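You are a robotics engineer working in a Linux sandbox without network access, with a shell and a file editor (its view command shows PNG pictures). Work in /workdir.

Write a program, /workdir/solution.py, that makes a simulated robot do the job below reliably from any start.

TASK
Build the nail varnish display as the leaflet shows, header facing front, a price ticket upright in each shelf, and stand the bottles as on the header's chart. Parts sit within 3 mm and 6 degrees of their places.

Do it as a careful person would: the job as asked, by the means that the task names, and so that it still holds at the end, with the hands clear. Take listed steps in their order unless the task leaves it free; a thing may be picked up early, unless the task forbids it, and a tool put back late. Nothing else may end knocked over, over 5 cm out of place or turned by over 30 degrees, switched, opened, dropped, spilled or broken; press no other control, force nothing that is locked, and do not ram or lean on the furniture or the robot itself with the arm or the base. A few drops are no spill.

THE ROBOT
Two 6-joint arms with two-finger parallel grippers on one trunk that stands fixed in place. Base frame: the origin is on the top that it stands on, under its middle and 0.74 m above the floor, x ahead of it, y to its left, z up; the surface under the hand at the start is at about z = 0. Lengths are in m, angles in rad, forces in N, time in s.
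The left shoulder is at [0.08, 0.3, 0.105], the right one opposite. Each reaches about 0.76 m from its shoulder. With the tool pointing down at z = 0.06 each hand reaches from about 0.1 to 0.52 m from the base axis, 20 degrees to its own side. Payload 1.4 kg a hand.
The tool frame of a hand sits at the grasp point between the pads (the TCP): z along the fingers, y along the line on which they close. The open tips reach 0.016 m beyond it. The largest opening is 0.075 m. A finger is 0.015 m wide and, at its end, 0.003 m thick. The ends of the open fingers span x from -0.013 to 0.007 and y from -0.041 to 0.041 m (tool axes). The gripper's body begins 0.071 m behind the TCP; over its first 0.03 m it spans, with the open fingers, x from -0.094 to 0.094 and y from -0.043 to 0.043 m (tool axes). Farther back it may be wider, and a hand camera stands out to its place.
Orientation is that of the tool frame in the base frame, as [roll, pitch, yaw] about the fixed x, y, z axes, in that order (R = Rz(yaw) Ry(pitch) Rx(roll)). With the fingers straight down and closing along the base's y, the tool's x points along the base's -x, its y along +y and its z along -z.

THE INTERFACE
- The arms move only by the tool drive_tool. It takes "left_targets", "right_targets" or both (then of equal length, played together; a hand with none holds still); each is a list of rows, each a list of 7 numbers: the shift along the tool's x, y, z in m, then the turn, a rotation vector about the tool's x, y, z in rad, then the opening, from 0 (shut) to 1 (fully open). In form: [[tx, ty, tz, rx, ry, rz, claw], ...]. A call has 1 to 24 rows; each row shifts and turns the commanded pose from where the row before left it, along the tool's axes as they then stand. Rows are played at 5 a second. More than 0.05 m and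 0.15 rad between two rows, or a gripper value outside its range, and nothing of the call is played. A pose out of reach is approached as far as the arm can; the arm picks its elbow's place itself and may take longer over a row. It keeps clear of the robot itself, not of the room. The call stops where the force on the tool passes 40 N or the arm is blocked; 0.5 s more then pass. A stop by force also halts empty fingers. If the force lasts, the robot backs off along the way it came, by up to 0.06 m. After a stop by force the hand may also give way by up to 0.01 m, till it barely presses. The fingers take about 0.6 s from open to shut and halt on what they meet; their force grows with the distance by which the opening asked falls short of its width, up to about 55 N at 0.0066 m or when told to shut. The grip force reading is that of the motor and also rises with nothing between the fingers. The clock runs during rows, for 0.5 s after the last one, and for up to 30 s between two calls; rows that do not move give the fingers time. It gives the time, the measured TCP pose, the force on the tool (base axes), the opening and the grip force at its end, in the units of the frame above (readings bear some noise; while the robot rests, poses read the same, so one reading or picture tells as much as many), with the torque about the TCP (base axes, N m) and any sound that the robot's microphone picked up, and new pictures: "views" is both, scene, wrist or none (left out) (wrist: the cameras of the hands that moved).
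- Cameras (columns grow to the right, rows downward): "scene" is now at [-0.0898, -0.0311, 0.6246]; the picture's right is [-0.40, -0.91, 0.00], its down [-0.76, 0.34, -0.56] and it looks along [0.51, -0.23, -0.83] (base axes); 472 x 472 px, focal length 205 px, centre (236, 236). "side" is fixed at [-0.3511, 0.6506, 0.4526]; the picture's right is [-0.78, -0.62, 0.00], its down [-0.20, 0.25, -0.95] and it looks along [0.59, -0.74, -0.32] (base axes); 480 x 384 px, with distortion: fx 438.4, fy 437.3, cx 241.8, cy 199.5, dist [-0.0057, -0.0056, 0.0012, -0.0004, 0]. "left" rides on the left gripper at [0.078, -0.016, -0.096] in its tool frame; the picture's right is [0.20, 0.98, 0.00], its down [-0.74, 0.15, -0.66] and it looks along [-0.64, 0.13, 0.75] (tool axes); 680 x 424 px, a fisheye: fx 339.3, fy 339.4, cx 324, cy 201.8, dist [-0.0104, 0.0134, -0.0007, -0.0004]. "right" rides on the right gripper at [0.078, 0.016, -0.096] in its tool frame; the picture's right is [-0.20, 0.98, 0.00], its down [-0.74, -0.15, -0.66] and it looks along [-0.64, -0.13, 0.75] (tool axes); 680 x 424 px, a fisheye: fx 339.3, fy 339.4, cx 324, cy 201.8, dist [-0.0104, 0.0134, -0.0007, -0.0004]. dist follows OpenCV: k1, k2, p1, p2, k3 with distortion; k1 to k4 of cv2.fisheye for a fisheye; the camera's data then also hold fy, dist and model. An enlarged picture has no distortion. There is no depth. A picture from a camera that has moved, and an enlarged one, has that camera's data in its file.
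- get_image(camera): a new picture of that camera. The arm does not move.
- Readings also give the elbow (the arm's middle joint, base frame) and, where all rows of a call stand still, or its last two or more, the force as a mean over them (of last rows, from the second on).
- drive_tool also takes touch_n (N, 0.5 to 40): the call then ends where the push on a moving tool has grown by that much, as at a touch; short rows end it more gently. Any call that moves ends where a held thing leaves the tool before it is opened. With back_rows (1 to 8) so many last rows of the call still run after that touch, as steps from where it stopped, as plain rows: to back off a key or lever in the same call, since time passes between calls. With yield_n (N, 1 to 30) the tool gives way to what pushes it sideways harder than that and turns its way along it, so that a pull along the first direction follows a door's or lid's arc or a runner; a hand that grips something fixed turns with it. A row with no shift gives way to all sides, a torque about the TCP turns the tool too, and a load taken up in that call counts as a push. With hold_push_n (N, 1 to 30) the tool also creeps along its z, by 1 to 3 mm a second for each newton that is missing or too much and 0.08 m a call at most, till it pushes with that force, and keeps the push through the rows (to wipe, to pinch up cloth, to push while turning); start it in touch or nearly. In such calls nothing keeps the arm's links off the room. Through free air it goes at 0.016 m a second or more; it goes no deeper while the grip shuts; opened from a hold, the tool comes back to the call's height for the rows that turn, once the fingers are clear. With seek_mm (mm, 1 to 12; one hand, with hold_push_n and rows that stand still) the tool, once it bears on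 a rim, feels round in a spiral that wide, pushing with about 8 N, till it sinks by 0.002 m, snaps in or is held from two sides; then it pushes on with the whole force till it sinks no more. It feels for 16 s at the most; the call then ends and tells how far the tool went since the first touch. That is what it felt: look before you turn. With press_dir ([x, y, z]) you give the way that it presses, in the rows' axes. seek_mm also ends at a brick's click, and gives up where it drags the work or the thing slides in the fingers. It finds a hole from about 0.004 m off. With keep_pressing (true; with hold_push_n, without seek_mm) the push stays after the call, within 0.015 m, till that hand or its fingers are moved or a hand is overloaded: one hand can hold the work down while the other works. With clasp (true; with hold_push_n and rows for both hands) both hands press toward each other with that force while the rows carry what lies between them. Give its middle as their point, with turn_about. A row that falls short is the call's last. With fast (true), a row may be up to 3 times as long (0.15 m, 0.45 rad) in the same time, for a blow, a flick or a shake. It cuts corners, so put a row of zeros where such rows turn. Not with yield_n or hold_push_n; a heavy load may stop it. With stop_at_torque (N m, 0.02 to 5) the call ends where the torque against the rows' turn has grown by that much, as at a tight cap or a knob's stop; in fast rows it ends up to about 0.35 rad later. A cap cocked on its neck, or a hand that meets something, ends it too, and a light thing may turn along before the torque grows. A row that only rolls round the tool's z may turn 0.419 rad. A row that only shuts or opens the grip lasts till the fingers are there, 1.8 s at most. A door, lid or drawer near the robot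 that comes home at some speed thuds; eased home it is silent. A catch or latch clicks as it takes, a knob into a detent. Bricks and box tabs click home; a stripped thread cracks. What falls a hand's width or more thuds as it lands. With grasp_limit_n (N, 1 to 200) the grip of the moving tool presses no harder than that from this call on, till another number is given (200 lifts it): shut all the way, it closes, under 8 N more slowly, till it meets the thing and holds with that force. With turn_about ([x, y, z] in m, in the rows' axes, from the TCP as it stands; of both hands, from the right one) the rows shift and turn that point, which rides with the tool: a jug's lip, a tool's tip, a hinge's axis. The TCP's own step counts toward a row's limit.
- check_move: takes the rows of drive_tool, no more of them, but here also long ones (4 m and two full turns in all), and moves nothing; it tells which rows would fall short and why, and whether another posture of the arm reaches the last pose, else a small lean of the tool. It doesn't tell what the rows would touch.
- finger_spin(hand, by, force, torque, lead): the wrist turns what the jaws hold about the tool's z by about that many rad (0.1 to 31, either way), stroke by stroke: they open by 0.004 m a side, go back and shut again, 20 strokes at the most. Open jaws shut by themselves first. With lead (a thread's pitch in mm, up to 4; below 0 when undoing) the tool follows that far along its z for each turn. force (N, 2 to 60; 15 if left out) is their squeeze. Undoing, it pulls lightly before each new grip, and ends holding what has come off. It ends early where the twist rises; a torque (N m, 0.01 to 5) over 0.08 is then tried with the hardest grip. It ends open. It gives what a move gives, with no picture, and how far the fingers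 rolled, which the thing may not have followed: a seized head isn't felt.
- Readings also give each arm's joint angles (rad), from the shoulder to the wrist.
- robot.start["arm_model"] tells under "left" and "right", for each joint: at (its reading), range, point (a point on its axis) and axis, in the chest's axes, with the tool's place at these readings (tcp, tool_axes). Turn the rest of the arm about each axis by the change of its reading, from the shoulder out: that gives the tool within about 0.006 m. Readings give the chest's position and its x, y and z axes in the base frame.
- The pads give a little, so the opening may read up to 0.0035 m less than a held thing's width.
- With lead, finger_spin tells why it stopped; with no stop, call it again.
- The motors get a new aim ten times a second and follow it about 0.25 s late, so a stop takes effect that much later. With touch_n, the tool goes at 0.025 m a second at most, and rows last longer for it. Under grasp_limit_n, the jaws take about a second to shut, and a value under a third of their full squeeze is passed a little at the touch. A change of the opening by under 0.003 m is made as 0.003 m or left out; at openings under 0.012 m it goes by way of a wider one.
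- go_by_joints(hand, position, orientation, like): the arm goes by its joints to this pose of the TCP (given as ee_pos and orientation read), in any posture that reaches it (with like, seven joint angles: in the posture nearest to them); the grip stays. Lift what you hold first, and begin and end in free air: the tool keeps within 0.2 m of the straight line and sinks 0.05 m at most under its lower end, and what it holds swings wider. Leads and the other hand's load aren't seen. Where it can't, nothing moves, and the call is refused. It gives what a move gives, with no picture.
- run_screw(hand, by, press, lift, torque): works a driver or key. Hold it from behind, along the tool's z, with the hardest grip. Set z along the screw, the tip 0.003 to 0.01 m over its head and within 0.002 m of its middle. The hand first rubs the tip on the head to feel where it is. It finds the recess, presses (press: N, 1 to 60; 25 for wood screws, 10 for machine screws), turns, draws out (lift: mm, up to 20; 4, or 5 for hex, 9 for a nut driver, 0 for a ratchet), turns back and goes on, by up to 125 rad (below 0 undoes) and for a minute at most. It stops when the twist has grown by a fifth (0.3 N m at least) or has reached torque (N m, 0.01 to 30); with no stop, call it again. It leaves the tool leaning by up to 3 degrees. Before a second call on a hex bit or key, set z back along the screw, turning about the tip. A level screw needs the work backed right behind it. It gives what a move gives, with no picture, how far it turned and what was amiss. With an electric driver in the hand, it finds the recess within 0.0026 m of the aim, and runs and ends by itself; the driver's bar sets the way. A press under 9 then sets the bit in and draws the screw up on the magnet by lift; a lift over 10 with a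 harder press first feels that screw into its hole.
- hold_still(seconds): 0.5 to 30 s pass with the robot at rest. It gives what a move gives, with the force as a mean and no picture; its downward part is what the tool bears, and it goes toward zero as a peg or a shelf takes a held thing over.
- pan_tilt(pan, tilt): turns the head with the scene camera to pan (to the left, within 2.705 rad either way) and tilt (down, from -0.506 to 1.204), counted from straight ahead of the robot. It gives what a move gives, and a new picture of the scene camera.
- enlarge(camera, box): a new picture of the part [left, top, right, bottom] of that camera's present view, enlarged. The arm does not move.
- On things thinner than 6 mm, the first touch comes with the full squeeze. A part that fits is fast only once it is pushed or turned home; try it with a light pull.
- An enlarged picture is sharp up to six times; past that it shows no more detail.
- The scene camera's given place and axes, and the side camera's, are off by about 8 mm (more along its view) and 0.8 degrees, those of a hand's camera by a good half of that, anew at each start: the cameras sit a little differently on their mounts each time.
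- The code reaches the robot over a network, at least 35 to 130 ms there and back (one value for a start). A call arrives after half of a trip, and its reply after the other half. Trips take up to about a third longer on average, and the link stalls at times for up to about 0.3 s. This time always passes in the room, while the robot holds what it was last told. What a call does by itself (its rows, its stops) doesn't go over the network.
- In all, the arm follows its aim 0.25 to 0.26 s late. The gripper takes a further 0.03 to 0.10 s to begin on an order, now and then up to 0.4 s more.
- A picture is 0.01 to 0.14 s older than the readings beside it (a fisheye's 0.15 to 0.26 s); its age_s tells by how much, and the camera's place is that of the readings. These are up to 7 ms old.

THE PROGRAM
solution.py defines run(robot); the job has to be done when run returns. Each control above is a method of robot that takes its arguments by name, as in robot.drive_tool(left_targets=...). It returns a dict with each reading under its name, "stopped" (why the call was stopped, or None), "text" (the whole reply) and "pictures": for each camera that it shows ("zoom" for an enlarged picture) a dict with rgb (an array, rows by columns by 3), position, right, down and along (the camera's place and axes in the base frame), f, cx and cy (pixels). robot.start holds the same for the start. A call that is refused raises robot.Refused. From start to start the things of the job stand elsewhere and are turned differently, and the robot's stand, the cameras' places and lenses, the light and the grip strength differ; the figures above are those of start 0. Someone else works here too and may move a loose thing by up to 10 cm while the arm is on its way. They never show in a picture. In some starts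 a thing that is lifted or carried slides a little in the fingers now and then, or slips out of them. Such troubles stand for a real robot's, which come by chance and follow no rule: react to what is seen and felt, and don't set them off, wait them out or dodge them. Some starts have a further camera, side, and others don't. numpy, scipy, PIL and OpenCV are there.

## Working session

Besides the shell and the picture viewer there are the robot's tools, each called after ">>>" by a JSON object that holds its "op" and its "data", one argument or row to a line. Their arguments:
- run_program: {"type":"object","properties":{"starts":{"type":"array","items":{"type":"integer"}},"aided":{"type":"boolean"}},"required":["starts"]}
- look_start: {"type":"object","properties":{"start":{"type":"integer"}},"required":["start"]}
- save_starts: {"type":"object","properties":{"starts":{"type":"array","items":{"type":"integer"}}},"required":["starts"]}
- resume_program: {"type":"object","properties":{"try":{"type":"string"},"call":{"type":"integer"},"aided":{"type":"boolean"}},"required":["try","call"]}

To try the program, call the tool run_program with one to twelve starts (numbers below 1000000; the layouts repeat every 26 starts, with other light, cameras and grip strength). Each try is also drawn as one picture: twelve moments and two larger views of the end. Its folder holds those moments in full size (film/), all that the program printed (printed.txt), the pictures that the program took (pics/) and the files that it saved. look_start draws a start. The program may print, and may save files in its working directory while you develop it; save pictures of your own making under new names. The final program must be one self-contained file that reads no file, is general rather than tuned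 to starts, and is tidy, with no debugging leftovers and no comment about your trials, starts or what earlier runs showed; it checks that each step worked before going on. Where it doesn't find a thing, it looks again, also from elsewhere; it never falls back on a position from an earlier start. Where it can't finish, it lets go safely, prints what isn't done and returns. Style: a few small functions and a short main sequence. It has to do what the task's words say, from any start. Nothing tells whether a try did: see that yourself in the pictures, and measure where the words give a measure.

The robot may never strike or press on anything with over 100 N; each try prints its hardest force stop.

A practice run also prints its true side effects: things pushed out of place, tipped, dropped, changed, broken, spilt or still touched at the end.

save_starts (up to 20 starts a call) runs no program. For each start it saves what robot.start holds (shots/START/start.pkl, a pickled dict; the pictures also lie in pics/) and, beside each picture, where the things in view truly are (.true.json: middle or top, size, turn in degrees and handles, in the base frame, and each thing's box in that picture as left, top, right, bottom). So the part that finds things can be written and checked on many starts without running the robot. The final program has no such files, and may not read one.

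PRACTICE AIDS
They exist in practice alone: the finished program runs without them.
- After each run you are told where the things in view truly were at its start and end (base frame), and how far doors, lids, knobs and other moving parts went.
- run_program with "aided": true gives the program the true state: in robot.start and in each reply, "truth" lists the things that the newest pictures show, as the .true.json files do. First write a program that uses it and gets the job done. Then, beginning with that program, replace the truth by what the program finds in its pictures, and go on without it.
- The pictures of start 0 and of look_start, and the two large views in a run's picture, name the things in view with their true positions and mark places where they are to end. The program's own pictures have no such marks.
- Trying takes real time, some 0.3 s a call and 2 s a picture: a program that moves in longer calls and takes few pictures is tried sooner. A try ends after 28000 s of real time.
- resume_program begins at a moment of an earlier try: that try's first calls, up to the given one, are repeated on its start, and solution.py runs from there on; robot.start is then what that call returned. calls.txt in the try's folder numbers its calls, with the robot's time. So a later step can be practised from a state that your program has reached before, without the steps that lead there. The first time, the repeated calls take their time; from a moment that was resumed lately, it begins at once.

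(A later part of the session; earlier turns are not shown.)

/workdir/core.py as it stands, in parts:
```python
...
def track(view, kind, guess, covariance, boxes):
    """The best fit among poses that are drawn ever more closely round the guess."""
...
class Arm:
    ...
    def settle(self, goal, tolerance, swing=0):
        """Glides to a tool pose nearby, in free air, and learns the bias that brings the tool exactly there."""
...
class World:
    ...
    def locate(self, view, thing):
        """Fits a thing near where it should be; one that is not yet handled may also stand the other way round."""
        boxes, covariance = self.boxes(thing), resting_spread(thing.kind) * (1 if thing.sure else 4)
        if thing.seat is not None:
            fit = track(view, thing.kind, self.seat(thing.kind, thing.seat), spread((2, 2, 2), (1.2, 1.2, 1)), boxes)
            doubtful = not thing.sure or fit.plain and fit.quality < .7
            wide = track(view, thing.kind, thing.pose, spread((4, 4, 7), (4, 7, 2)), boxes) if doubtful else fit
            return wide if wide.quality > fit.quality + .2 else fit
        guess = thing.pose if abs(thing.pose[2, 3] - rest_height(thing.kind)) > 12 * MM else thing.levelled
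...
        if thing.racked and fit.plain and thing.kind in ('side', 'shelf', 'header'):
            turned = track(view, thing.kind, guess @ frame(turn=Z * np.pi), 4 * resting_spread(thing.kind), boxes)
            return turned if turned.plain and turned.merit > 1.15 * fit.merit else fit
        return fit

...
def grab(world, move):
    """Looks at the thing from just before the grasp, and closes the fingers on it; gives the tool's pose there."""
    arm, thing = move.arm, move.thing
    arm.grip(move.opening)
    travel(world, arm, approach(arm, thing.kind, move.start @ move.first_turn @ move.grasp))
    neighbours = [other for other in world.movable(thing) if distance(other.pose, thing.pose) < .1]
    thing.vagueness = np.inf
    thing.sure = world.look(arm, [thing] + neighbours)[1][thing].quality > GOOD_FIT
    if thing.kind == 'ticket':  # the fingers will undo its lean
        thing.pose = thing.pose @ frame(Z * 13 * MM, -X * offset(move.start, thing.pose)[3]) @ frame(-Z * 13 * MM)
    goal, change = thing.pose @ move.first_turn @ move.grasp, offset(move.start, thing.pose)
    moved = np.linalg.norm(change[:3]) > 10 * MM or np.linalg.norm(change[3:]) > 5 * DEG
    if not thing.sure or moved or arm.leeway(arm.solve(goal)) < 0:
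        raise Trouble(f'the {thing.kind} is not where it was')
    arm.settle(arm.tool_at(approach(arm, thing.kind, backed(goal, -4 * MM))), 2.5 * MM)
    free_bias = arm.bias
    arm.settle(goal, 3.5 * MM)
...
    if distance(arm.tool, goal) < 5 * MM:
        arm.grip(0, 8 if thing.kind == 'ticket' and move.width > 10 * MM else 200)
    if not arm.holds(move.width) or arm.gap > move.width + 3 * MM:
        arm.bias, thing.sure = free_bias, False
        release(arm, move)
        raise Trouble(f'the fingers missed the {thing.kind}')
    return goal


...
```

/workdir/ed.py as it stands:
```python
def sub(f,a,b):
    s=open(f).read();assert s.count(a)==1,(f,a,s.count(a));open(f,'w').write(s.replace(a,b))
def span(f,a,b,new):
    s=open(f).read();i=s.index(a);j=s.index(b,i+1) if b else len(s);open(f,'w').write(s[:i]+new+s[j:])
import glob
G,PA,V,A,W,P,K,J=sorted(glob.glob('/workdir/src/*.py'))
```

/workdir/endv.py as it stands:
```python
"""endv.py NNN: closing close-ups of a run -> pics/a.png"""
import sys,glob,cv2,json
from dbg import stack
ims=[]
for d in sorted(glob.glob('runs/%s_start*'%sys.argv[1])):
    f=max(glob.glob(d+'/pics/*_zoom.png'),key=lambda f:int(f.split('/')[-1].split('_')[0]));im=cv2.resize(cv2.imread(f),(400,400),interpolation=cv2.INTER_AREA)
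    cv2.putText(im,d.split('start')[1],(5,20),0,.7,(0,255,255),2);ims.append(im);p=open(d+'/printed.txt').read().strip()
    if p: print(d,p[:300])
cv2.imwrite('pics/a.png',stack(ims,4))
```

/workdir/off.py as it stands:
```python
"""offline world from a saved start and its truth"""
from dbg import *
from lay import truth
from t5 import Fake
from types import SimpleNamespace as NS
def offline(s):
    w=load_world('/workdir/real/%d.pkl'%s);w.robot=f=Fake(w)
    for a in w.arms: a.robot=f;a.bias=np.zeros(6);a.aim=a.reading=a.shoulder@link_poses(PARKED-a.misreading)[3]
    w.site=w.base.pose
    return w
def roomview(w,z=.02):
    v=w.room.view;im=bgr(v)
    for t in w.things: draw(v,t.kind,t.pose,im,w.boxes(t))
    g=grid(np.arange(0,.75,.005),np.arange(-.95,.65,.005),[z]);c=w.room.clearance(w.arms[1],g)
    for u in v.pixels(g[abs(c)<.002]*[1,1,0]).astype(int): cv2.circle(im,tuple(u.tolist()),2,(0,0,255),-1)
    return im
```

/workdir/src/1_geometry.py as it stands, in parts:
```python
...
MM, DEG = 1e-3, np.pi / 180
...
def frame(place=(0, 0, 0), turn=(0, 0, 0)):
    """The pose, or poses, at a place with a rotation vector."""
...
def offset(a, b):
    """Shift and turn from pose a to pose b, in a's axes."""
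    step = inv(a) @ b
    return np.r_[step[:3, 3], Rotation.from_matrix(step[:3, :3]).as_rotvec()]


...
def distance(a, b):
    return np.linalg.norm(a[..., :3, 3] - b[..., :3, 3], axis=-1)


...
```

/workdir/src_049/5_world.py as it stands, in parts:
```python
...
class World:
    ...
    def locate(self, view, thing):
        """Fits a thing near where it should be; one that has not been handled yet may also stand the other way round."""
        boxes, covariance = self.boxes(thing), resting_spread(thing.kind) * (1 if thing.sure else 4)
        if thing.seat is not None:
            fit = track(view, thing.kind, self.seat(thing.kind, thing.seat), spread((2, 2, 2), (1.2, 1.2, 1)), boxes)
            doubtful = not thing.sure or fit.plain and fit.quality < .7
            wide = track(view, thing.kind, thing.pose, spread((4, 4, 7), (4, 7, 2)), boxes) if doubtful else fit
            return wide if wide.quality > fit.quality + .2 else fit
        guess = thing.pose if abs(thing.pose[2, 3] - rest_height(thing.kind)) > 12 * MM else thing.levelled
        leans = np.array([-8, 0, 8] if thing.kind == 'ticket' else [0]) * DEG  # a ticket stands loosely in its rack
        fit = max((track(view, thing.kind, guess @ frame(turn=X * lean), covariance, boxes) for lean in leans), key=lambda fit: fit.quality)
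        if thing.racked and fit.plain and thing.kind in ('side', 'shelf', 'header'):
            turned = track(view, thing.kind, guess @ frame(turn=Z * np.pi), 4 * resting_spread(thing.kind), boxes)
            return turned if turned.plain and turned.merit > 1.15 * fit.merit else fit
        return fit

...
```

```bash
cd /workdir && python3 - <<'E'
from ed import *
sub(W,"""        leans = np.array([-8, 0, 8] if thing.kind == 'ticket' else [0]) * DEG  # a ticket stands loosely in its rack
        fit = max((track(view, thing.kind, guess @ frame(turn=X * lean), covariance, boxes) for lean in leans),
                  key=lambda fit: fit.quality)
""","""        leans = {'ticket': (-8, 0, 8), 'header': (-2, 0, 2)}.get(thing.kind, [0])  # these stand loosely in their racks
        fit = max((track(view, thing.kind, guess @ frame(turn=X * lean * DEG), covariance, boxes) for lean in leans),
                  key=lambda fit: fit.merit if thing.kind == 'header' else fit.quality)
""")
sub(K,"""    arm.settle(goal, 3.5 * MM)
    if distance(arm.tool, goal) < 5 * MM:
""","""    arm.settle(goal, 3.5 * MM)
    if thing.kind == 'header' and distance(arm.tool, goal) < 16 * MM:  # its face is wide enough for a grasp beside
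        beside = frame(offset(goal, arm.tool)[:3] * [1, 0, 1])
        goal, move.grasp = goal @ beside, move.grasp @ beside
    if distance(arm.tool, goal) < 5 * MM:
""")
E
python3 build.py && cat build.py && grep -n "def offset" -A6 src/1_geometry.py && grep -n "settle" runs/050_start322/log.txt runs/050_start318/log.txt | head -20; sed -n 96,135p runs/050_start322/log.txt
```

```text
import glob,sys
src=''.join(open(f).read() for f in sorted(glob.glob('/workdir/src/*.py'))).rstrip()+'\n'
open('/workdir/core.py','w').write(src)
if len(sys.argv)>1: open('/workdir/solution.py','w').write(''.join(l for l in src.splitlines(True) if 'probe(' not in l))
51:def offset(a, b):
52-    """Shift and turn from pose a to pose b, in a's axes."""
53-    step = inv(a) @ b
54-    return np.r_[step[:3, 3], Rotation.from_matrix(step[:3, :3]).as_rotvec()]
55-
56-
57-def apply(pose, points):
runs/050_start322/log.txt:102: 689  570 c375   settle 6 -13.3 -0.9 -1.6 0.4 -0.8 -0.9 bias -0.7 1.3 7.3 0.3 -0.3 0.1
runs/050_start322/log.txt:110: 733  622 c410   settle 6 6.7 1.3 0.7 -0.0 0.5 0.8 bias -0.6 2.2 -1.6 -0.2 0.4 0.1
runs/050_start322/log.txt:155: 957  820 c544   settle 6 -1.1 -0.2 3.6 0.1 -0.0 -0.0 bias 0.2 0.3 3.8 -0.0 -0.1 -0.0
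runs/050_start322/log.txt:203:1180 1050 c698   settle 6 3.0 -1.0 1.9 -0.1 0.5 0.1 bias 3.3 0.2 4.2 -0.4 -0.9 0.2
runs/050_start318/log.txt:86:1041  554 c341   settle 6 3.2 0.9 3.9 -0.0 0.6 0.0 bias 0.6 2.7 8.1 1.3 -0.7 -0.0
runs/050_start318/log.txt:137:1251  815 c514   settle 6 10.5 1.3 7.6 -0.2 1.3 0.3 bias -1.0 0.7 5.6 0.5 -0.2 0.0
runs/050_start318/log.txt:145:1290  867 c547   settle 6 4.7 -0.8 3.9 -0.2 0.7 0.2 bias 0.5 -0.7 -0.3 -0.1 0.4 -0.2
runs/050_start318/log.txt:210:1566 1127 c723   settle 6 1.3 0.7 3.3 -0.4 0.1 0.3 bias -2.2 -0.4 -0.3 0.3 0.0 -0.3
runs/050_start318/log.txt:214:1599 1162 c743   settle 6 -3.2 0.7 -1.8 -0.1 -0.6 -0.1 bias 0.2 0.5 1.5 0.2 0.1 -0.4
runs/050_start318/log.txt:235:1702 1268 c807   settle 6 3.2 0.4 1.5 0.1 0.1 -0.1 bias 0.5 0.2 5.2 0.7 -0.4 -0.3
runs/050_start318/log.txt:286:1934 1502 c963   settle 6 1.0 -0.2 3.7 0.3 0.3 -0.1 bias 0.4 3.0 6.4 0.7 -0.3 -0.2
 665  531 c349 look 053 left sh*:0.81/0.78 si0:0.69/0.20 si1:0.65/0.10 
 671  538 c356 look 054 left sh2:0.83/0.84 
 671  538 c356   placed 1.2 0.2 0.0 0.3 -0.1 -0.2
 671  538 c356 CHECKPOINT
 671  538 c356 MOVE header 0 right 3.0 (556 296 6 y-89) -> (471 90 90 y-98) pad(68 0 95) w3 tilt 80
 679  552 c365 look 055 right he:0.66/0.58 
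 689  570 c375   settle 6 -13.3 -0.9 -1.6 0.4 -0.8 -0.9 bias -0.7 1.3 7.3 0.3 -0.3 0.1
 691  575 c379 TROUBLE in grab the fingers missed the header
 705  582 c392 survey missing []
 712  594 c395 look 057 left  
 718  594 c395 err ba(24,4) si(-16,116) si(-18,172) sh(137,3) sh(60,-203) sh(-61,-250) he(21,5) ti(27,1) ti(28,0) ti(29,1) bo(25,1) bo(25,2) bo(26,-0) bo(26,1) bo(25,1) bo(24,3)
 718  594 c395 scene error -2.9 0.4 4.5 -0.2 0.5 -0.1
 719  594 c395 MOVE header 0 right 3.5 (557 297 6 y-89) -> (471 90 90 y-98) pad(68 0 95) w3 tilt 80
 729  613 c404 look 058 right he:0.76/0.77 
 733  622 c410   settle 6 6.7 1.3 0.7 -0.0 0.5 0.8 bias -0.6 2.2 -1.6 -0.2 0.4 0.1
 742  632 c417 look 059 right he*:0.75/0.30 
 743  632 c419 glance 060g ba:0.00/0.00 si0:0.85/0.04 si1:0.00/0.00 he*:0.83/0.78 base 0.0 0.0 0.0 0.0 0.0 -0.0 | load 2.0 -0.0 0.0 -0.0 1.4 0.0 | -0.2 0.0
 743  632 c419   gap 2.1 hold 4.1 -1.2 4.3 -0.6 0.2 0.6
 750  637 c422 look 061 right he*:0.74/0.27 
 752  637 c424 glance 062g ba:0.71/0.40 si0:0.60/0.18 si1:0.66/0.19 he*:0.84/0.85 base 1.6 -1.1 2.8 0.1 -0.1 -0.2 | load -4.9 -0.6 0.1 0.1 0.7 -0.4 | -1.2 -0.5
 768  653 c431 look 063 right he*:0.80/0.25 
 770  653 c433 glance 064g ba:0.71/0.42 si0:0.67/0.23 si1:0.62/0.25 he*:0.84/0.86 base 1.6 -1.2 3.0 0.1 -0.1 -0.2 | load -1.4 0.2 -1.3 0.2 1.1 -0.7 | -0.9 -0.3
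 780  661 c437    peck goal 12 1.8 -0.6 13.5 0.0 -0.1 -0.1 aside [0. 0.] way 0
 784  664 c439    peck goal 4 0.9 -1.1 5.6 0.1 0.2 -0.1 aside [0. 0.] way 0
 790  668 c441    peck goal -3 -0.3 -1.3 0.1 0.0 -0.0 0.2 aside [0. 0.] way 0
 790  668 c441   lower 0.1 calls 11
 791  668 c442 look 065 right he*:0.76/0.27 
 793  668 c444 glance 066g ba:0.69/0.41 si0:0.70/0.12 si1:0.51/0.14 he*:0.87/0.73 base 1.6 -1.1 2.9 0.1 -0.1 -0.2 | load -2.1 0.9 0.7 0.2 1.8 -1.0 | -1.1 -0.9
 802  676 c451 look 067 right he0:0.77/0.74 
 802  676 c451   placed -0.6 0.7 -0.1 0.1 -0.4 0.3
 802  676 c451 CHECKPOINT
 802  676 c451 MOVE ticket 0 right 2.0 (474 -237 6 y-122) -> (423 97 92 y-98) pad(-10 0 26) w2 tilt 45
 807  683 c456 look 068 right ba:0.66/0.10 ti:0.72/0.78 
 820  700 c469 look 069 right ba:0.65/0.10 ti*:0.65/0.55 sh2:0.73/1.00 
 820  700 c469   gap 0.9 hold -0.6 -0.2 -1.4 0.3 -0.4 -0.3
 830  708 c474 look 070 right ti*:0.69/0.40 sh2:0.76/0.82 
 845  723 c481 look 071 right ti*:0.73/0.41 sh2:0.76/0.79 
 855  731 c485    peck goal 2 -3.2 0.4 10.2 0.3 1.2 0.4 aside [0. 0.] way 1
 856  731 c486 look 072 right ti*:0.78/0.34 sh2:0.70/0.82 
 856  731 c486    peck goal 2 -1.6 -1.1 10.5 0.3 1.3 0.5 aside [0. 0.] way 1
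```

```bash
cd /workdir && OMP_NUM_THREADS=1 timeout 500 python3 dry.py 10; python3 build.py x; cp solution.py final_v2.py; awk 'length>120' solution.py; diff final_v1.py solution.py; python3 -m pyflakes solution.py 2>&1 | head -3
```

```text
10 ok  moves 20 rows 5917 14+20s [] ['in place the ticket does not go in', 'in place the ticket does not go in', 'in place the ticket does not go in']
1172,1174c1172,1174
<         leans = np.array([-8, 0, 8] if thing.kind == 'ticket' else [0]) * DEG  # a ticket stands loosely in its rack
<         fit = max((track(view, thing.kind, guess @ frame(turn=X * lean), covariance, boxes) for lean in leans),
<                   key=lambda fit: fit.quality)
---
>         leans = {'ticket': (-8, 0, 8), 'header': (-2, 0, 2)}.get(thing.kind, [0])  # these stand loosely in their racks
>         fit = max((track(view, thing.kind, guess @ frame(turn=X * lean * DEG), covariance, boxes) for lean in leans),
>                   key=lambda fit: fit.merit if thing.kind == 'header' else fit.quality)
1636a1637,1639
>     if thing.kind == 'header' and distance(arm.tool, goal) < 16 * MM:  # its face is wide enough for a grasp beside
>         beside = frame(offset(goal, arm.tool)[:3] * [1, 0, 1])
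>         goal, move.grasp = goal @ beside, move.grasp @ beside
python3.13: No module named pyflakes
```

>>> {"op": "run_program", "data": {
  "starts": [530,556,526,534,538,544,545,525]
}}

```text
start 530: the program ran to its end; ended at 2103 s after 1303 calls; force stops 0; side effects: none; picture: runs/052_start530/film.png
truly, at the start (base frame, m): black display base middle [0.379, 0.096, 0.013], turned -99.0 degrees; purple stepped side middle [0.409, -0.086, 0.062], turned -87.0 degrees; purple stepped side middle [0.411, -0.142, 0.062], turned -87.0 degrees; white shelf bar middle [0.211, 0.105, 0.008], turned -102.0 degrees; white shelf bar middle [0.288, 0.311, 0.008], turned -81.0 degrees; white shelf bar middle [0.409, 0.358, 0.008], turned -89.0 degrees; pink header card middle [0.536, 0.292, 0.074], turned -90.0 degrees; yellow price ticket middle [0.405, -0.21, 0.023], turned -123.0 degrees; yellow price ticket middle [0.446, -0.237, 0.023], turned -123.0 degrees; yellow price ticket middle [0.488, -0.265, 0.023], turned -123.0 degrees; red nail varnish middle [0.196, -0.037, 0.033], turned -97.0 degrees; pink nail varnish middle [0.191, -0.123, 0.033], turned -92.0 degrees; orange nail varnish middle [0.323, -0.341, 0.033], turned -126.0 degrees; yellow nail varnish middle [0.298, -0.068, 0.033], turned -85.0 degrees; green nail varnish middle [0.242, -0.02, 0.033], turned -92.0 degrees; teal nail varnish middle [0.307, -0.197, 0.033], turned 64.0 degrees
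truly, at the end (base frame, m): black display base middle [0.379, 0.096, 0.013], turned -99.0 degrees; purple stepped side middle [0.39, 0.165, 0.063], turned -99.0 degrees; purple stepped side middle [0.369, 0.027, 0.063], turned -99.0 degrees; white shelf bar middle [0.324, 0.104, 0.039], turned -99.0 degrees; white shelf bar middle [0.416, 0.09, 0.095], turned -99.0 degrees; white shelf bar middle [0.37, 0.097, 0.067], turned -99.0 degrees; pink header card middle [0.448, 0.085, 0.159], turned -99.0 degrees; yellow price ticket middle [0.355, 0.1, 0.081], turned -99.0 degrees; yellow price ticket middle [0.309, 0.106, 0.053], turned -99.0 degrees; yellow price ticket middle [0.4, 0.091, 0.109], turned -99.0 degrees; red nail varnish middle [0.337, 0.143, 0.069], turned -24.0 degrees; pink nail varnish middle [0.331, 0.102, 0.069], turned -33.0 degrees; orange nail varnish middle [0.324, 0.064, 0.069], turned -34.0 degrees; yellow nail varnish middle [0.383, 0.135, 0.097], turned -54.0 degrees; green nail varnish middle [0.377, 0.096, 0.097], turned -7.0 degrees; teal nail varnish middle [0.371, 0.056, 0.097], turned 157.0 degrees

start 556: the program ran to its end; ended at 1559 s after 1020 calls; force stops 0; side effects: none; picture: runs/052_start556/film.png
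truly, at the start (base frame, m): black display base middle [0.379, 0.096, 0.013], turned -99.0 degrees; purple stepped side middle [0.409, -0.086, 0.062], turned -87.0 degrees; purple stepped side middle [0.411, -0.142, 0.062], turned -87.0 degrees; white shelf bar middle [0.211, 0.105, 0.008], turned -102.0 degrees; white shelf bar middle [0.288, 0.311, 0.008], turned -81.0 degrees; white shelf bar middle [0.409, 0.358, 0.008], turned -89.0 degrees; pink header card middle [0.536, 0.292, 0.074], turned -90.0 degrees; yellow price ticket middle [0.405, -0.21, 0.023], turned -123.0 degrees; yellow price ticket middle [0.446, -0.237, 0.023], turned -123.0 degrees; yellow price ticket middle [0.488, -0.265, 0.023], turned -123.0 degrees; red nail varnish middle [0.196, -0.037, 0.033], turned -97.0 degrees; pink nail varnish middle [0.191, -0.123, 0.033], turned -92.0 degrees; orange nail varnish middle [0.323, -0.341, 0.033], turned -126.0 degrees; yellow nail varnish middle [0.298, -0.068, 0.033], turned -85.0 degrees; green nail varnish middle [0.242, -0.02, 0.033], turned -92.0 degrees; teal nail varnish middle [0.307, -0.197, 0.033], turned 64.0 degrees
truly, at the end (base frame, m): black display base middle [0.379, 0.096, 0.013], turned -99.0 degrees; purple stepped side middle [0.39, 0.165, 0.063], turned -99.0 degrees; purple stepped side middle [0.369, 0.026, 0.063], turned -99.0 degrees; white shelf bar middle [0.325, 0.104, 0.039], turned -99.0 degrees; white shelf bar middle [0.371, 0.098, 0.067], turned -99.0 degrees; white shelf bar middle [0.416, 0.09, 0.095], turned -99.0 degrees; pink header card middle [0.451, 0.084, 0.159], turned -99.0 degrees; yellow price ticket middle [0.309, 0.106, 0.053], turned -99.0 degrees; yellow price ticket middle [0.356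, 0.101, 0.081], turned -99.0 degrees; yellow price ticket middle [0.401, 0.092, 0.108], turned -99.0 degrees; red nail varnish middle [0.338, 0.142, 0.069], turned -26.0 degrees; pink nail varnish middle [0.332, 0.103, 0.069], turned -34.0 degrees; orange nail varnish middle [0.325, 0.064, 0.069], turned -35.0 degrees; yellow nail varnish middle [0.383, 0.135, 0.097], turned -55.0 degrees; green nail varnish middle [0.377, 0.097, 0.097], turned -99.0 degrees; teal nail varnish middle [0.371, 0.057, 0.097], turned 141.0 degrees

start 526: the program ran to its end; ended at 288 s after 175 calls; force stops 0; side effects: none; picture: runs/052_start526/film.png
truly, at the start (base frame, m): black display base middle [0.353, -0.012, 0.013], turned 82.0 degrees; purple stepped side middle [0.425, -0.193, 0.062], turned -94.0 degrees; purple stepped side middle [0.421, -0.249, 0.062], turned -94.0 degrees; white shelf bar middle [0.164, 0.066, 0.008], turned 115.0 degrees; white shelf bar middle [0.34, 0.235, 0.008], turned -108.0 degrees; white shelf bar middle [0.629, 0.099, 0.008], turned 104.0 degrees; pink header card middle [0.476, 0.197, 0.074], turned -111.0 degrees; yellow price ticket middle [0.37, -0.336, 0.023], turned -108.0 degrees; yellow price ticket middle [0.417, -0.352, 0.023], turned -108.0 degrees; yellow price ticket middle [0.465, -0.368, 0.023], turned -108.0 degrees; red nail varnish middle [0.292, -0.266, 0.033], turned 167.0 degrees; pink nail varnish middle [0.181, -0.274, 0.033], turned -73.0 degrees; orange nail varnish middle [0.23, -0.368, 0.033], turned -64.0 degrees; yellow nail varnish middle [0.201, -0.106, 0.033], turned -107.0 degrees; green nail varnish middle [0.129, -0.065, 0.033], turned -113.0 degrees; teal nail varnish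 middle [0.302, -0.331, 0.033], turned -102.0 degrees
truly, at the end (base frame, m): black display base middle [0.353, -0.012, 0.013], turned 82.0 degrees; purple stepped side middle [0.425, -0.193, 0.062], turned -94.0 degrees; purple stepped side middle [0.421, -0.249, 0.062], turned -94.0 degrees; white shelf bar middle [0.164, 0.066, 0.008], turned 115.0 degrees; white shelf bar middle [0.34, 0.235, 0.008], turned -108.0 degrees; white shelf bar middle [0.629, 0.099, 0.008], turned 104.0 degrees; pink header card middle [0.476, 0.197, 0.074], turned -111.0 degrees; yellow price ticket middle [0.37, -0.336, 0.023], turned -108.0 degrees; yellow price ticket middle [0.417, -0.352, 0.023], turned -108.0 degrees; yellow price ticket middle [0.465, -0.368, 0.023], turned -108.0 degrees; red nail varnish middle [0.292, -0.266, 0.033], turned 167.0 degrees; pink nail varnish middle [0.181, -0.274, 0.033], turned -73.0 degrees; orange nail varnish middle [0.23, -0.368, 0.033], turned -64.0 degrees; yellow nail varnish middle [0.201, -0.106, 0.033], turned -107.0 degrees; green nail varnish middle [0.129, -0.065, 0.033], turned -113.0 degrees; teal nail varnish middle [0.302, -0.331, 0.033], turned -102.0 degrees
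Stopped: the side cannot be brought to its place
Not done: side 1, side 2, shelf 1, shelf 2, shelf 3, header 1, ticket 1, ticket 2, ticket 3, bottle 1, bottle 2, bottle 3, bottle 4, bottle 5, bottle 6, bottle 7, bottle 8, bottle 9

start 534: the program ran to its end; ended at 1751 s after 1104 calls; force stops 0; side effects: none; picture: runs/052_start534/film.png
truly, at the start (base frame, m): black display base middle [0.375, -0.329, 0.013], turned -178.0 degrees; purple stepped side middle [0.418, -0.464, 0.062], turned -87.0 degrees; purple stepped side middle [0.421, -0.52, 0.062], turned -87.0 degrees; white shelf bar middle [0.193, -0.16, 0.008], turned -153.0 degrees; white shelf bar middle [0.339, -0.093, 0.008], turned -92.0 degrees; white shelf bar middle [0.408, 0.024, 0.008], turned 86.0 degrees; pink header card middle [0.545, -0.165, 0.074], turned -56.0 degrees; yellow price ticket middle [0.398, -0.61, 0.023], turned -116.0 degrees; yellow price ticket middle [0.443, -0.632, 0.023], turned -116.0 degrees; yellow price ticket middle [0.488, -0.654, 0.023], turned -116.0 degrees; red nail varnish middle [0.304, -0.57, 0.033], turned -170.0 degrees; pink nail varnish middle [0.113, -0.498, 0.033], turned -96.0 degrees; orange nail varnish middle [0.125, -0.668, 0.033], turned 103.0 degrees; yellow nail varnish middle [0.184, -0.364, 0.033], turned -96.0 degrees; green nail varnish middle [0.258, -0.449, 0.033], turned -95.0 degrees; teal nail varnish middle [0.262, -0.557, 0.033], turned -85.0 degrees
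truly, at the end (base frame, m): black display base middle [0.386, -0.288, 0.013], turned -73.0 degrees; purple stepped side middle [0.366, -0.221, 0.063], turned -73.0 degrees; purple stepped side middle [0.407, -0.355, 0.063], turned -73.0 degrees; white shelf bar middle [0.378, -0.29, 0.067], turned -73.0 degrees; white shelf bar middle [0.334, -0.305, 0.039], turned -73.0 degrees; white shelf bar middle [0.422, -0.277, 0.095], turned -73.0 degrees; pink header card middle [0.453, -0.267, 0.159], turned -73.0 degrees; yellow price ticket middle [0.363, -0.296, 0.081], turned -73.0 degrees; yellow price ticket middle [0.406, -0.283, 0.109], turned -73.0 degrees; yellow price ticket middle [0.318, -0.31, 0.053], turned -73.0 degrees; red nail varnish middle [0.329, -0.265, 0.069], turned -143.0 degrees; pink nail varnish middle [0.34, -0.303, 0.069], turned 38.0 degrees; orange nail varnish middle [0.352, -0.342, 0.069], turned -163.0 degrees; yellow nail varnish middle [0.372, -0.251, 0.097], turned -118.0 degrees; green nail varnish middle [0.384, -0.289, 0.097], turned 2.0 degrees; teal nail varnish middle [0.396, -0.327, 0.097], turned -27.0 degrees

start 538: the program ran to its end; ended at 1595 s after 1103 calls; force stops 0; side effects: none; picture: runs/052_start538/film.png
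truly, at the start (base frame, m): black display base middle [0.387, 0.064, 0.013], turned -2.0 degrees; purple stepped side middle [0.412, -0.076, 0.062], turned -91.0 degrees; purple stepped side middle [0.411, -0.132, 0.062], turned -91.0 degrees; white shelf bar middle [0.228, 0.24, 0.008], turned 106.0 degrees; white shelf bar middle [0.349, 0.276, 0.008], turned -104.0 degrees; white shelf bar middle [0.62, 0.269, 0.008], turned 51.0 degrees; pink header card middle [0.488, 0.357, 0.074], turned -98.0 degrees; yellow price ticket middle [0.357, -0.23, 0.023], turned -92.0 degrees; yellow price ticket middle [0.407, -0.232, 0.023], turned -92.0 degrees; yellow price ticket middle [0.457, -0.233, 0.023], turned -92.0 degrees; red nail varnish middle [0.296, -0.159, 0.033], turned -88.0 degrees; pink nail varnish middle [0.178, -0.06, 0.033], turned -52.0 degrees; orange nail varnish middle [0.114, -0.166, 0.033], turned -93.0 degrees; yellow nail varnish middle [0.297, -0.058, 0.033], turned -80.0 degrees; green nail varnish middle [0.175, 0.008, 0.033], turned 34.0 degrees; teal nail varnish middle [0.206, -0.176, 0.033], turned -93.0 degrees
truly, at the end (base frame, m): black display base middle [0.387, 0.064, 0.013], turned -2.0 degrees; purple stepped side middle [0.457, 0.062, 0.063], turned -3.0 degrees; purple stepped side middle [0.317, 0.068, 0.063], turned -2.0 degrees; white shelf bar middle [0.385, 0.009, 0.039], turned -2.0 degrees; white shelf bar middle [0.386, 0.055, 0.067], turned -2.0 degrees; white shelf bar middle [0.388, 0.101, 0.095], turned -2.0 degrees; pink header card middle [0.389, 0.134, 0.159], turned -2.0 degrees; yellow price ticket middle [0.388, 0.086, 0.109], turned -2.0 degrees; yellow price ticket middle [0.384, -0.007, 0.053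], turned 178.0 degrees; yellow price ticket middle [0.387, 0.04, 0.081], turned 178.0 degrees; red nail varnish middle [0.346, 0.018, 0.069], turned -6.0 degrees; pink nail varnish middle [0.384, 0.016, 0.069], turned -8.0 degrees; orange nail varnish middle [0.424, 0.015, 0.069], turned 112.0 degrees; yellow nail varnish middle [0.348, 0.064, 0.097], turned -85.0 degrees; green nail varnish middle [0.387, 0.062, 0.097], turned 34.0 degrees; teal nail varnish middle [0.427, 0.06, 0.097], turned -91.0 degrees

start 544: the program ran to its end; ended at 1746 s after 1128 calls; force stops 0; side effects: none; picture: runs/052_start544/film.png
truly, at the start (base frame, m): black display base middle [0.22, 0.075, 0.013], turned -6.0 degrees; purple stepped side middle [0.426, -0.083, 0.062], turned -95.0 degrees; purple stepped side middle [0.421, -0.138, 0.062], turned -95.0 degrees; white shelf bar middle [0.258, 0.378, 0.008], turned 39.0 degrees; white shelf bar middle [0.609, 0.171, 0.008], turned -90.0 degrees; white shelf bar middle [0.395, 0.369, 0.008], turned -101.0 degrees; pink header card middle [0.52, 0.34, 0.074], turned -71.0 degrees; yellow price ticket middle [0.404, -0.237, 0.023], turned -114.0 degrees; yellow price ticket middle [0.45, -0.258, 0.023], turned -114.0 degrees; yellow price ticket middle [0.496, -0.278, 0.023], turned -114.0 degrees; red nail varnish middle [0.194, -0.145, 0.033], turned -84.0 degrees; pink nail varnish middle [0.131, -0.075, 0.033], turned 55.0 degrees; orange nail varnish middle [0.143, -0.198, 0.033], turned -117.0 degrees; yellow nail varnish middle [0.411, 0.04, 0.033], turned 118.0 degrees; green nail varnish middle [0.251, -0.053, 0.033], turned -103.0 degrees; teal nail varnish middle [0.328, -0.18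, 0.033], turned -100.0 degrees
truly, at the end (base frame, m): black display base middle [0.22, 0.075, 0.013], turned -6.0 degrees; purple stepped side middle [0.289, 0.068, 0.063], turned -6.0 degrees; purple stepped side middle [0.15, 0.083, 0.063], turned -6.0 degrees; white shelf bar middle [0.213, 0.02, 0.039], turned -6.0 degrees; white shelf bar middle [0.223, 0.112, 0.095], turned -6.0 degrees; white shelf bar middle [0.219, 0.066, 0.067], turned -6.0 degrees; pink header card middle [0.227, 0.144, 0.159], turned -6.0 degrees; yellow price ticket middle [0.217, 0.051, 0.081], turned -6.0 degrees; yellow price ticket middle [0.221, 0.095, 0.109], turned -6.0 degrees; yellow price ticket middle [0.211, 0.004, 0.053], turned 174.0 degrees; red nail varnish middle [0.173, 0.031, 0.069], turned -105.0 degrees; pink nail varnish middle [0.214, 0.026, 0.069], turned 11.0 degrees; orange nail varnish middle [0.254, 0.022, 0.069], turned -154.0 degrees; yellow nail varnish middle [0.181, 0.076, 0.097], turned 124.0 degrees; green nail varnish middle [0.221, 0.072, 0.097], turned -113.0 degrees; teal nail varnish middle [0.261, 0.069, 0.097], turned -51.0 degrees

start 545: the program ran to its end; ended at 2007 s after 1300 calls; force stops 0; side effects: none; picture: runs/052_start545/film.png
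truly, at the start (base frame, m): black display base middle [0.36, 0.142, 0.013], turned 172.0 degrees; purple stepped side middle [0.43, -0.062, 0.062], turned -75.0 degrees; purple stepped side middle [0.444, -0.116, 0.062], turned -75.0 degrees; white shelf bar middle [0.132, 0.148, 0.008], turned 30.0 degrees; white shelf bar middle [0.386, 0.406, 0.008], turned 93.0 degrees; white shelf bar middle [0.573, 0.175, 0.008], turned -4.0 degrees; pink header card middle [0.476, 0.357, 0.074], turned -101.0 degrees; yellow price ticket middle [0.383, -0.243, 0.023], turned -82.0 degrees; yellow price ticket middle [0.432, -0.236, 0.023], turned -82.0 degrees; yellow price ticket middle [0.482, -0.228, 0.023], turned -82.0 degrees; red nail varnish middle [0.329, -0.148, 0.033], turned -95.0 degrees; pink nail varnish middle [0.247, -0.165, 0.033], turned 127.0 degrees; orange nail varnish middle [0.225, -0.308, 0.033], turned -105.0 degrees; yellow nail varnish middle [0.308, 0.006, 0.033], turned -104.0 degrees; green nail varnish middle [0.227, -0.012, 0.033], turned -117.0 degrees; teal nail varnish middle [0.199, -0.16, 0.033], turned -101.0 degrees
truly, at the end (base frame, m): black display base middle [0.355, 0.108, 0.013], turned -172.0 degrees; purple stepped side middle [0.424, 0.117, 0.063], turned -172.0 degrees; purple stepped side middle [0.286, 0.098, 0.063], turned -172.0 degrees; white shelf bar middle [0.347, 0.162, 0.039], turned -172.0 degrees; white shelf bar middle [0.353, 0.117, 0.067], turned -172.0 degrees; white shelf bar middle [0.36, 0.071, 0.095], turned -172.0 degrees; pink header card middle [0.364, 0.039, 0.159], turned -172.0 degrees; yellow price ticket middle [0.357, 0.086, 0.109], turned 8.0 degrees; yellow price ticket middle [0.344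, 0.177, 0.053], turned -172.0 degrees; yellow price ticket middle [0.352, 0.132, 0.081], turned -172.0 degrees; red nail varnish middle [0.388, 0.162, 0.069], turned -96.0 degrees; pink nail varnish middle [0.347, 0.156, 0.069], turned 133.0 degrees; orange nail varnish middle [0.309, 0.15, 0.069], turned -95.0 degrees; yellow nail varnish middle [0.394, 0.116, 0.097], turned -141.0 degrees; green nail varnish middle [0.354, 0.11, 0.097], turned -149.0 degrees; teal nail varnish middle [0.315, 0.105, 0.097], turned -136.0 degrees

start 525: the program ran to its end; ended at 1665 s after 1119 calls; force stops 0; side effects: none; picture: runs/052_start525/film.png
truly, at the start (base frame, m): black display base middle [0.252, -0.122, 0.013], turned 11.0 degrees; purple stepped side middle [0.416, -0.271, 0.062], turned -98.0 degrees; purple stepped side middle [0.409, -0.327, 0.062], turned -98.0 degrees; white shelf bar middle [0.203, 0.163, 0.008], turned 110.0 degrees; white shelf bar middle [0.487, -0.079, 0.008], turned 144.0 degrees; white shelf bar middle [0.353, 0.158, 0.008], turned -73.0 degrees; pink header card middle [0.521, 0.131, 0.074], turned -75.0 degrees; yellow price ticket middle [0.351, -0.457, 0.023], turned -83.0 degrees; yellow price ticket middle [0.401, -0.451, 0.023], turned -83.0 degrees; yellow price ticket middle [0.45, -0.445, 0.023], turned -83.0 degrees; red nail varnish middle [0.187, -0.359, 0.033], turned -38.0 degrees; pink nail varnish middle [0.149, -0.305, 0.033], turned -90.0 degrees; orange nail varnish middle [0.216, -0.474, 0.033], turned 66.0 degrees; yellow nail varnish middle [0.292, -0.257, 0.033], turned -94.0 degrees; green nail varnish middle [0.222, -0.267, 0.033], turned 91.0 degrees; teal nail varnish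 middle [0.389, -0.388, 0.033], turned -102.0 degrees
truly, at the end (base frame, m): black display base middle [0.252, -0.119, 0.013], turned -1.0 degrees; purple stepped side middle [0.322, -0.119, 0.063], turned -1.0 degrees; purple stepped side middle [0.182, -0.117, 0.063], turned -1.0 degrees; white shelf bar middle [0.25, -0.174, 0.039], turned -1.0 degrees; white shelf bar middle [0.251, -0.127, 0.067], turned -1.0 degrees; white shelf bar middle [0.253, -0.082, 0.095], turned 0.0 degrees; pink header card middle [0.253, -0.049, 0.159], turned -1.0 degrees; yellow price ticket middle [0.253, -0.097, 0.109], turned 0.0 degrees; yellow price ticket middle [0.25, -0.143, 0.081], turned -1.0 degrees; yellow price ticket middle [0.251, -0.19, 0.053], turned 179.0 degrees; red nail varnish middle [0.211, -0.167, 0.069], turned 131.0 degrees; pink nail varnish middle [0.25, -0.167, 0.069], turned -167.0 degrees; orange nail varnish middle [0.291, -0.168, 0.069], turned -134.0 degrees; yellow nail varnish middle [0.211, -0.12, 0.097], turned -5.0 degrees; green nail varnish middle [0.252, -0.121, 0.097], turned 128.0 degrees; teal nail varnish middle [0.292, -0.121, 0.097], turned 40.0 degrees
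```

```bash
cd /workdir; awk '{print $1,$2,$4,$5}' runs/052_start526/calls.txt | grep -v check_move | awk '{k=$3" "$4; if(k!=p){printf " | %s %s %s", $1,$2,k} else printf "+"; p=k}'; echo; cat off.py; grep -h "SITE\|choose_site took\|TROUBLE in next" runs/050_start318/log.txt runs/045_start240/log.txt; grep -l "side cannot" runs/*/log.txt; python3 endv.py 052
```

```text
 | 2 1.1 drive_tool +++ | 9 13.2 get_image  | 10 13.3 enlarge +++++++++ | 21 40.6 drive_tool  | 22 40.7 get_image  | 23 40.8 enlarge + | 26 43.2 drive_tool + | 29 48.8 get_image  | 30 48.9 enlarge + | 33 53.0 drive_tool  | 34 53.1 get_image  | 35 53.2 enlarge + | 38 58.4 drive_tool  | 39 58.5 get_image  | 40 58.6 enlarge + | 43 62.2 drive_tool  | 44 62.3 get_image  | 45 62.4 enlarge + | 48 69.8 drive_tool  | 49 69.9 get_image  | 50 70.0 enlarge + | 53 76.3 drive_tool + | 56 81.9 get_image  | 57 82.0 enlarge + | 60 86.1 drive_tool + | 63 91.6 get_image  | 64 91.7 enlarge + | 67 98.9 drive_tool ++ | 72 105.5 get_image  | 73 105.7 enlarge + | 76 109.5 drive_tool + | 79 115.1 get_image  | 80 115.2 enlarge + | 83 121.0 drive_tool  | 84 121.0 get_image  | 85 121.2 enlarge + | 88 126.2 drive_tool  | 89 126.3 get_image  | 90 126.4 enlarge + | 93 132.6 drive_tool  | 94 132.7 get_image  | 95 132.8 enlarge + | 98 140.8 drive_tool  | 99 140.9 get_image  | 100 141.0 enlarge + | 103 148.4 drive_tool  | 104 148.5 get_image  | 105 148.6 enlarge + | 108 153.2 drive_tool  | 109 153.3 get_image  | 110 153.4 enlarge + | 113 159.9 drive_tool  | 114 160.0 enlarge  | 116 166.6 drive_tool ++ | 121 174.5 enlarge  | 123 177.8 drive_tool  | 124 177.8 enlarge  | 126 180.8 drive_tool  | 127 180.9 enlarge  | 129 183.6 drive_tool  | 130 183.7 enlarge  | 132 188.1 drive_tool  | 133 188.1 enlarge  | 135 191.7 drive_tool  | 136 191.7 enlarge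  | 138 195.8 drive_tool + | 141 201.3 enlarge  | 143 208.2 drive_tool  | 144 208.3 enlarge  | 146 211.4 drive_tool  | 147 211.5 enlarge  | 149 215.4 drive_tool  | 150 215.5 enlarge  | 152 221.2 drive_tool  | 153 221.3 enlarge  | 155 225.4 drive_tool  | 156 225.5 enlarge  | 158 228.9 drive_tool  | 159 228.9 enlarge  | 161 234.7 drive_tool  | 162 234.8 enlarge  | 164 239.1 drive_tool  | 165 239.1 enlarge  | 167 242.4 drive_tool + | 170 248.0 enlarge  | 172 252.7 drive_tool  | 173 252.8 enlarge  | 175 287.7 drive_tool 
"""offline world from a saved start and its truth"""
from dbg import *
from lay import truth
from t5 import Fake
from types import SimpleNamespace as NS
def offline(s):
    w=load_world('/workdir/real/%d.pkl'%s);w.robot=f=Fake(w)
    for a in w.arms: a.robot=f;a.bias=np.zeros(6);a.aim=a.reading=a.shoulder@link_poses(PARKED-a.misreading)[3]
    w.site=w.base.pose
    return w
def roomview(w,z=.02):
    v=w.room.view;im=bgr(v)
    for t in w.things: draw(v,t.kind,t.pose,im,w.boxes(t))
    g=grid(np.arange(0,.75,.005),np.arange(-.95,.65,.005),[z]);c=w.room.clearance(w.arms[1],g)
    for u in v.pixels(g[abs(c)<.002]*[1,1,0]).astype(int): cv2.circle(im,tuple(u.tolist()),2,(0,0,255),-1)
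    return im
 745  198 c138 choose_site took 442
 745  198 c138 SITE (352 -12 0 y-104)
 862  353 c218 SITE (331 0 0 y-114)
 478  154 c86 choose_site took 262
 478  154 c86 SITE (366 -22 0 y-120)
 782  309 c164 choose_site took 187
 782  309 c164 SITE (338 -1 0 y-116)
 877  441 c232 SITE (338 -3 0 y-118)
runs/050_start315/log.txt
runs/052_start526 Stopped: the side cannot be brought to its place
Not done: side 1, side 2, shelf 1, shelf 2, shelf 3, header 1, ticket 1, ticket 2, ticket 3, bottle 1, bottle 2, bottle 3, bottle 4, bottle 5, bottle 6, bottle 7, bottle 8, bottle 9
```

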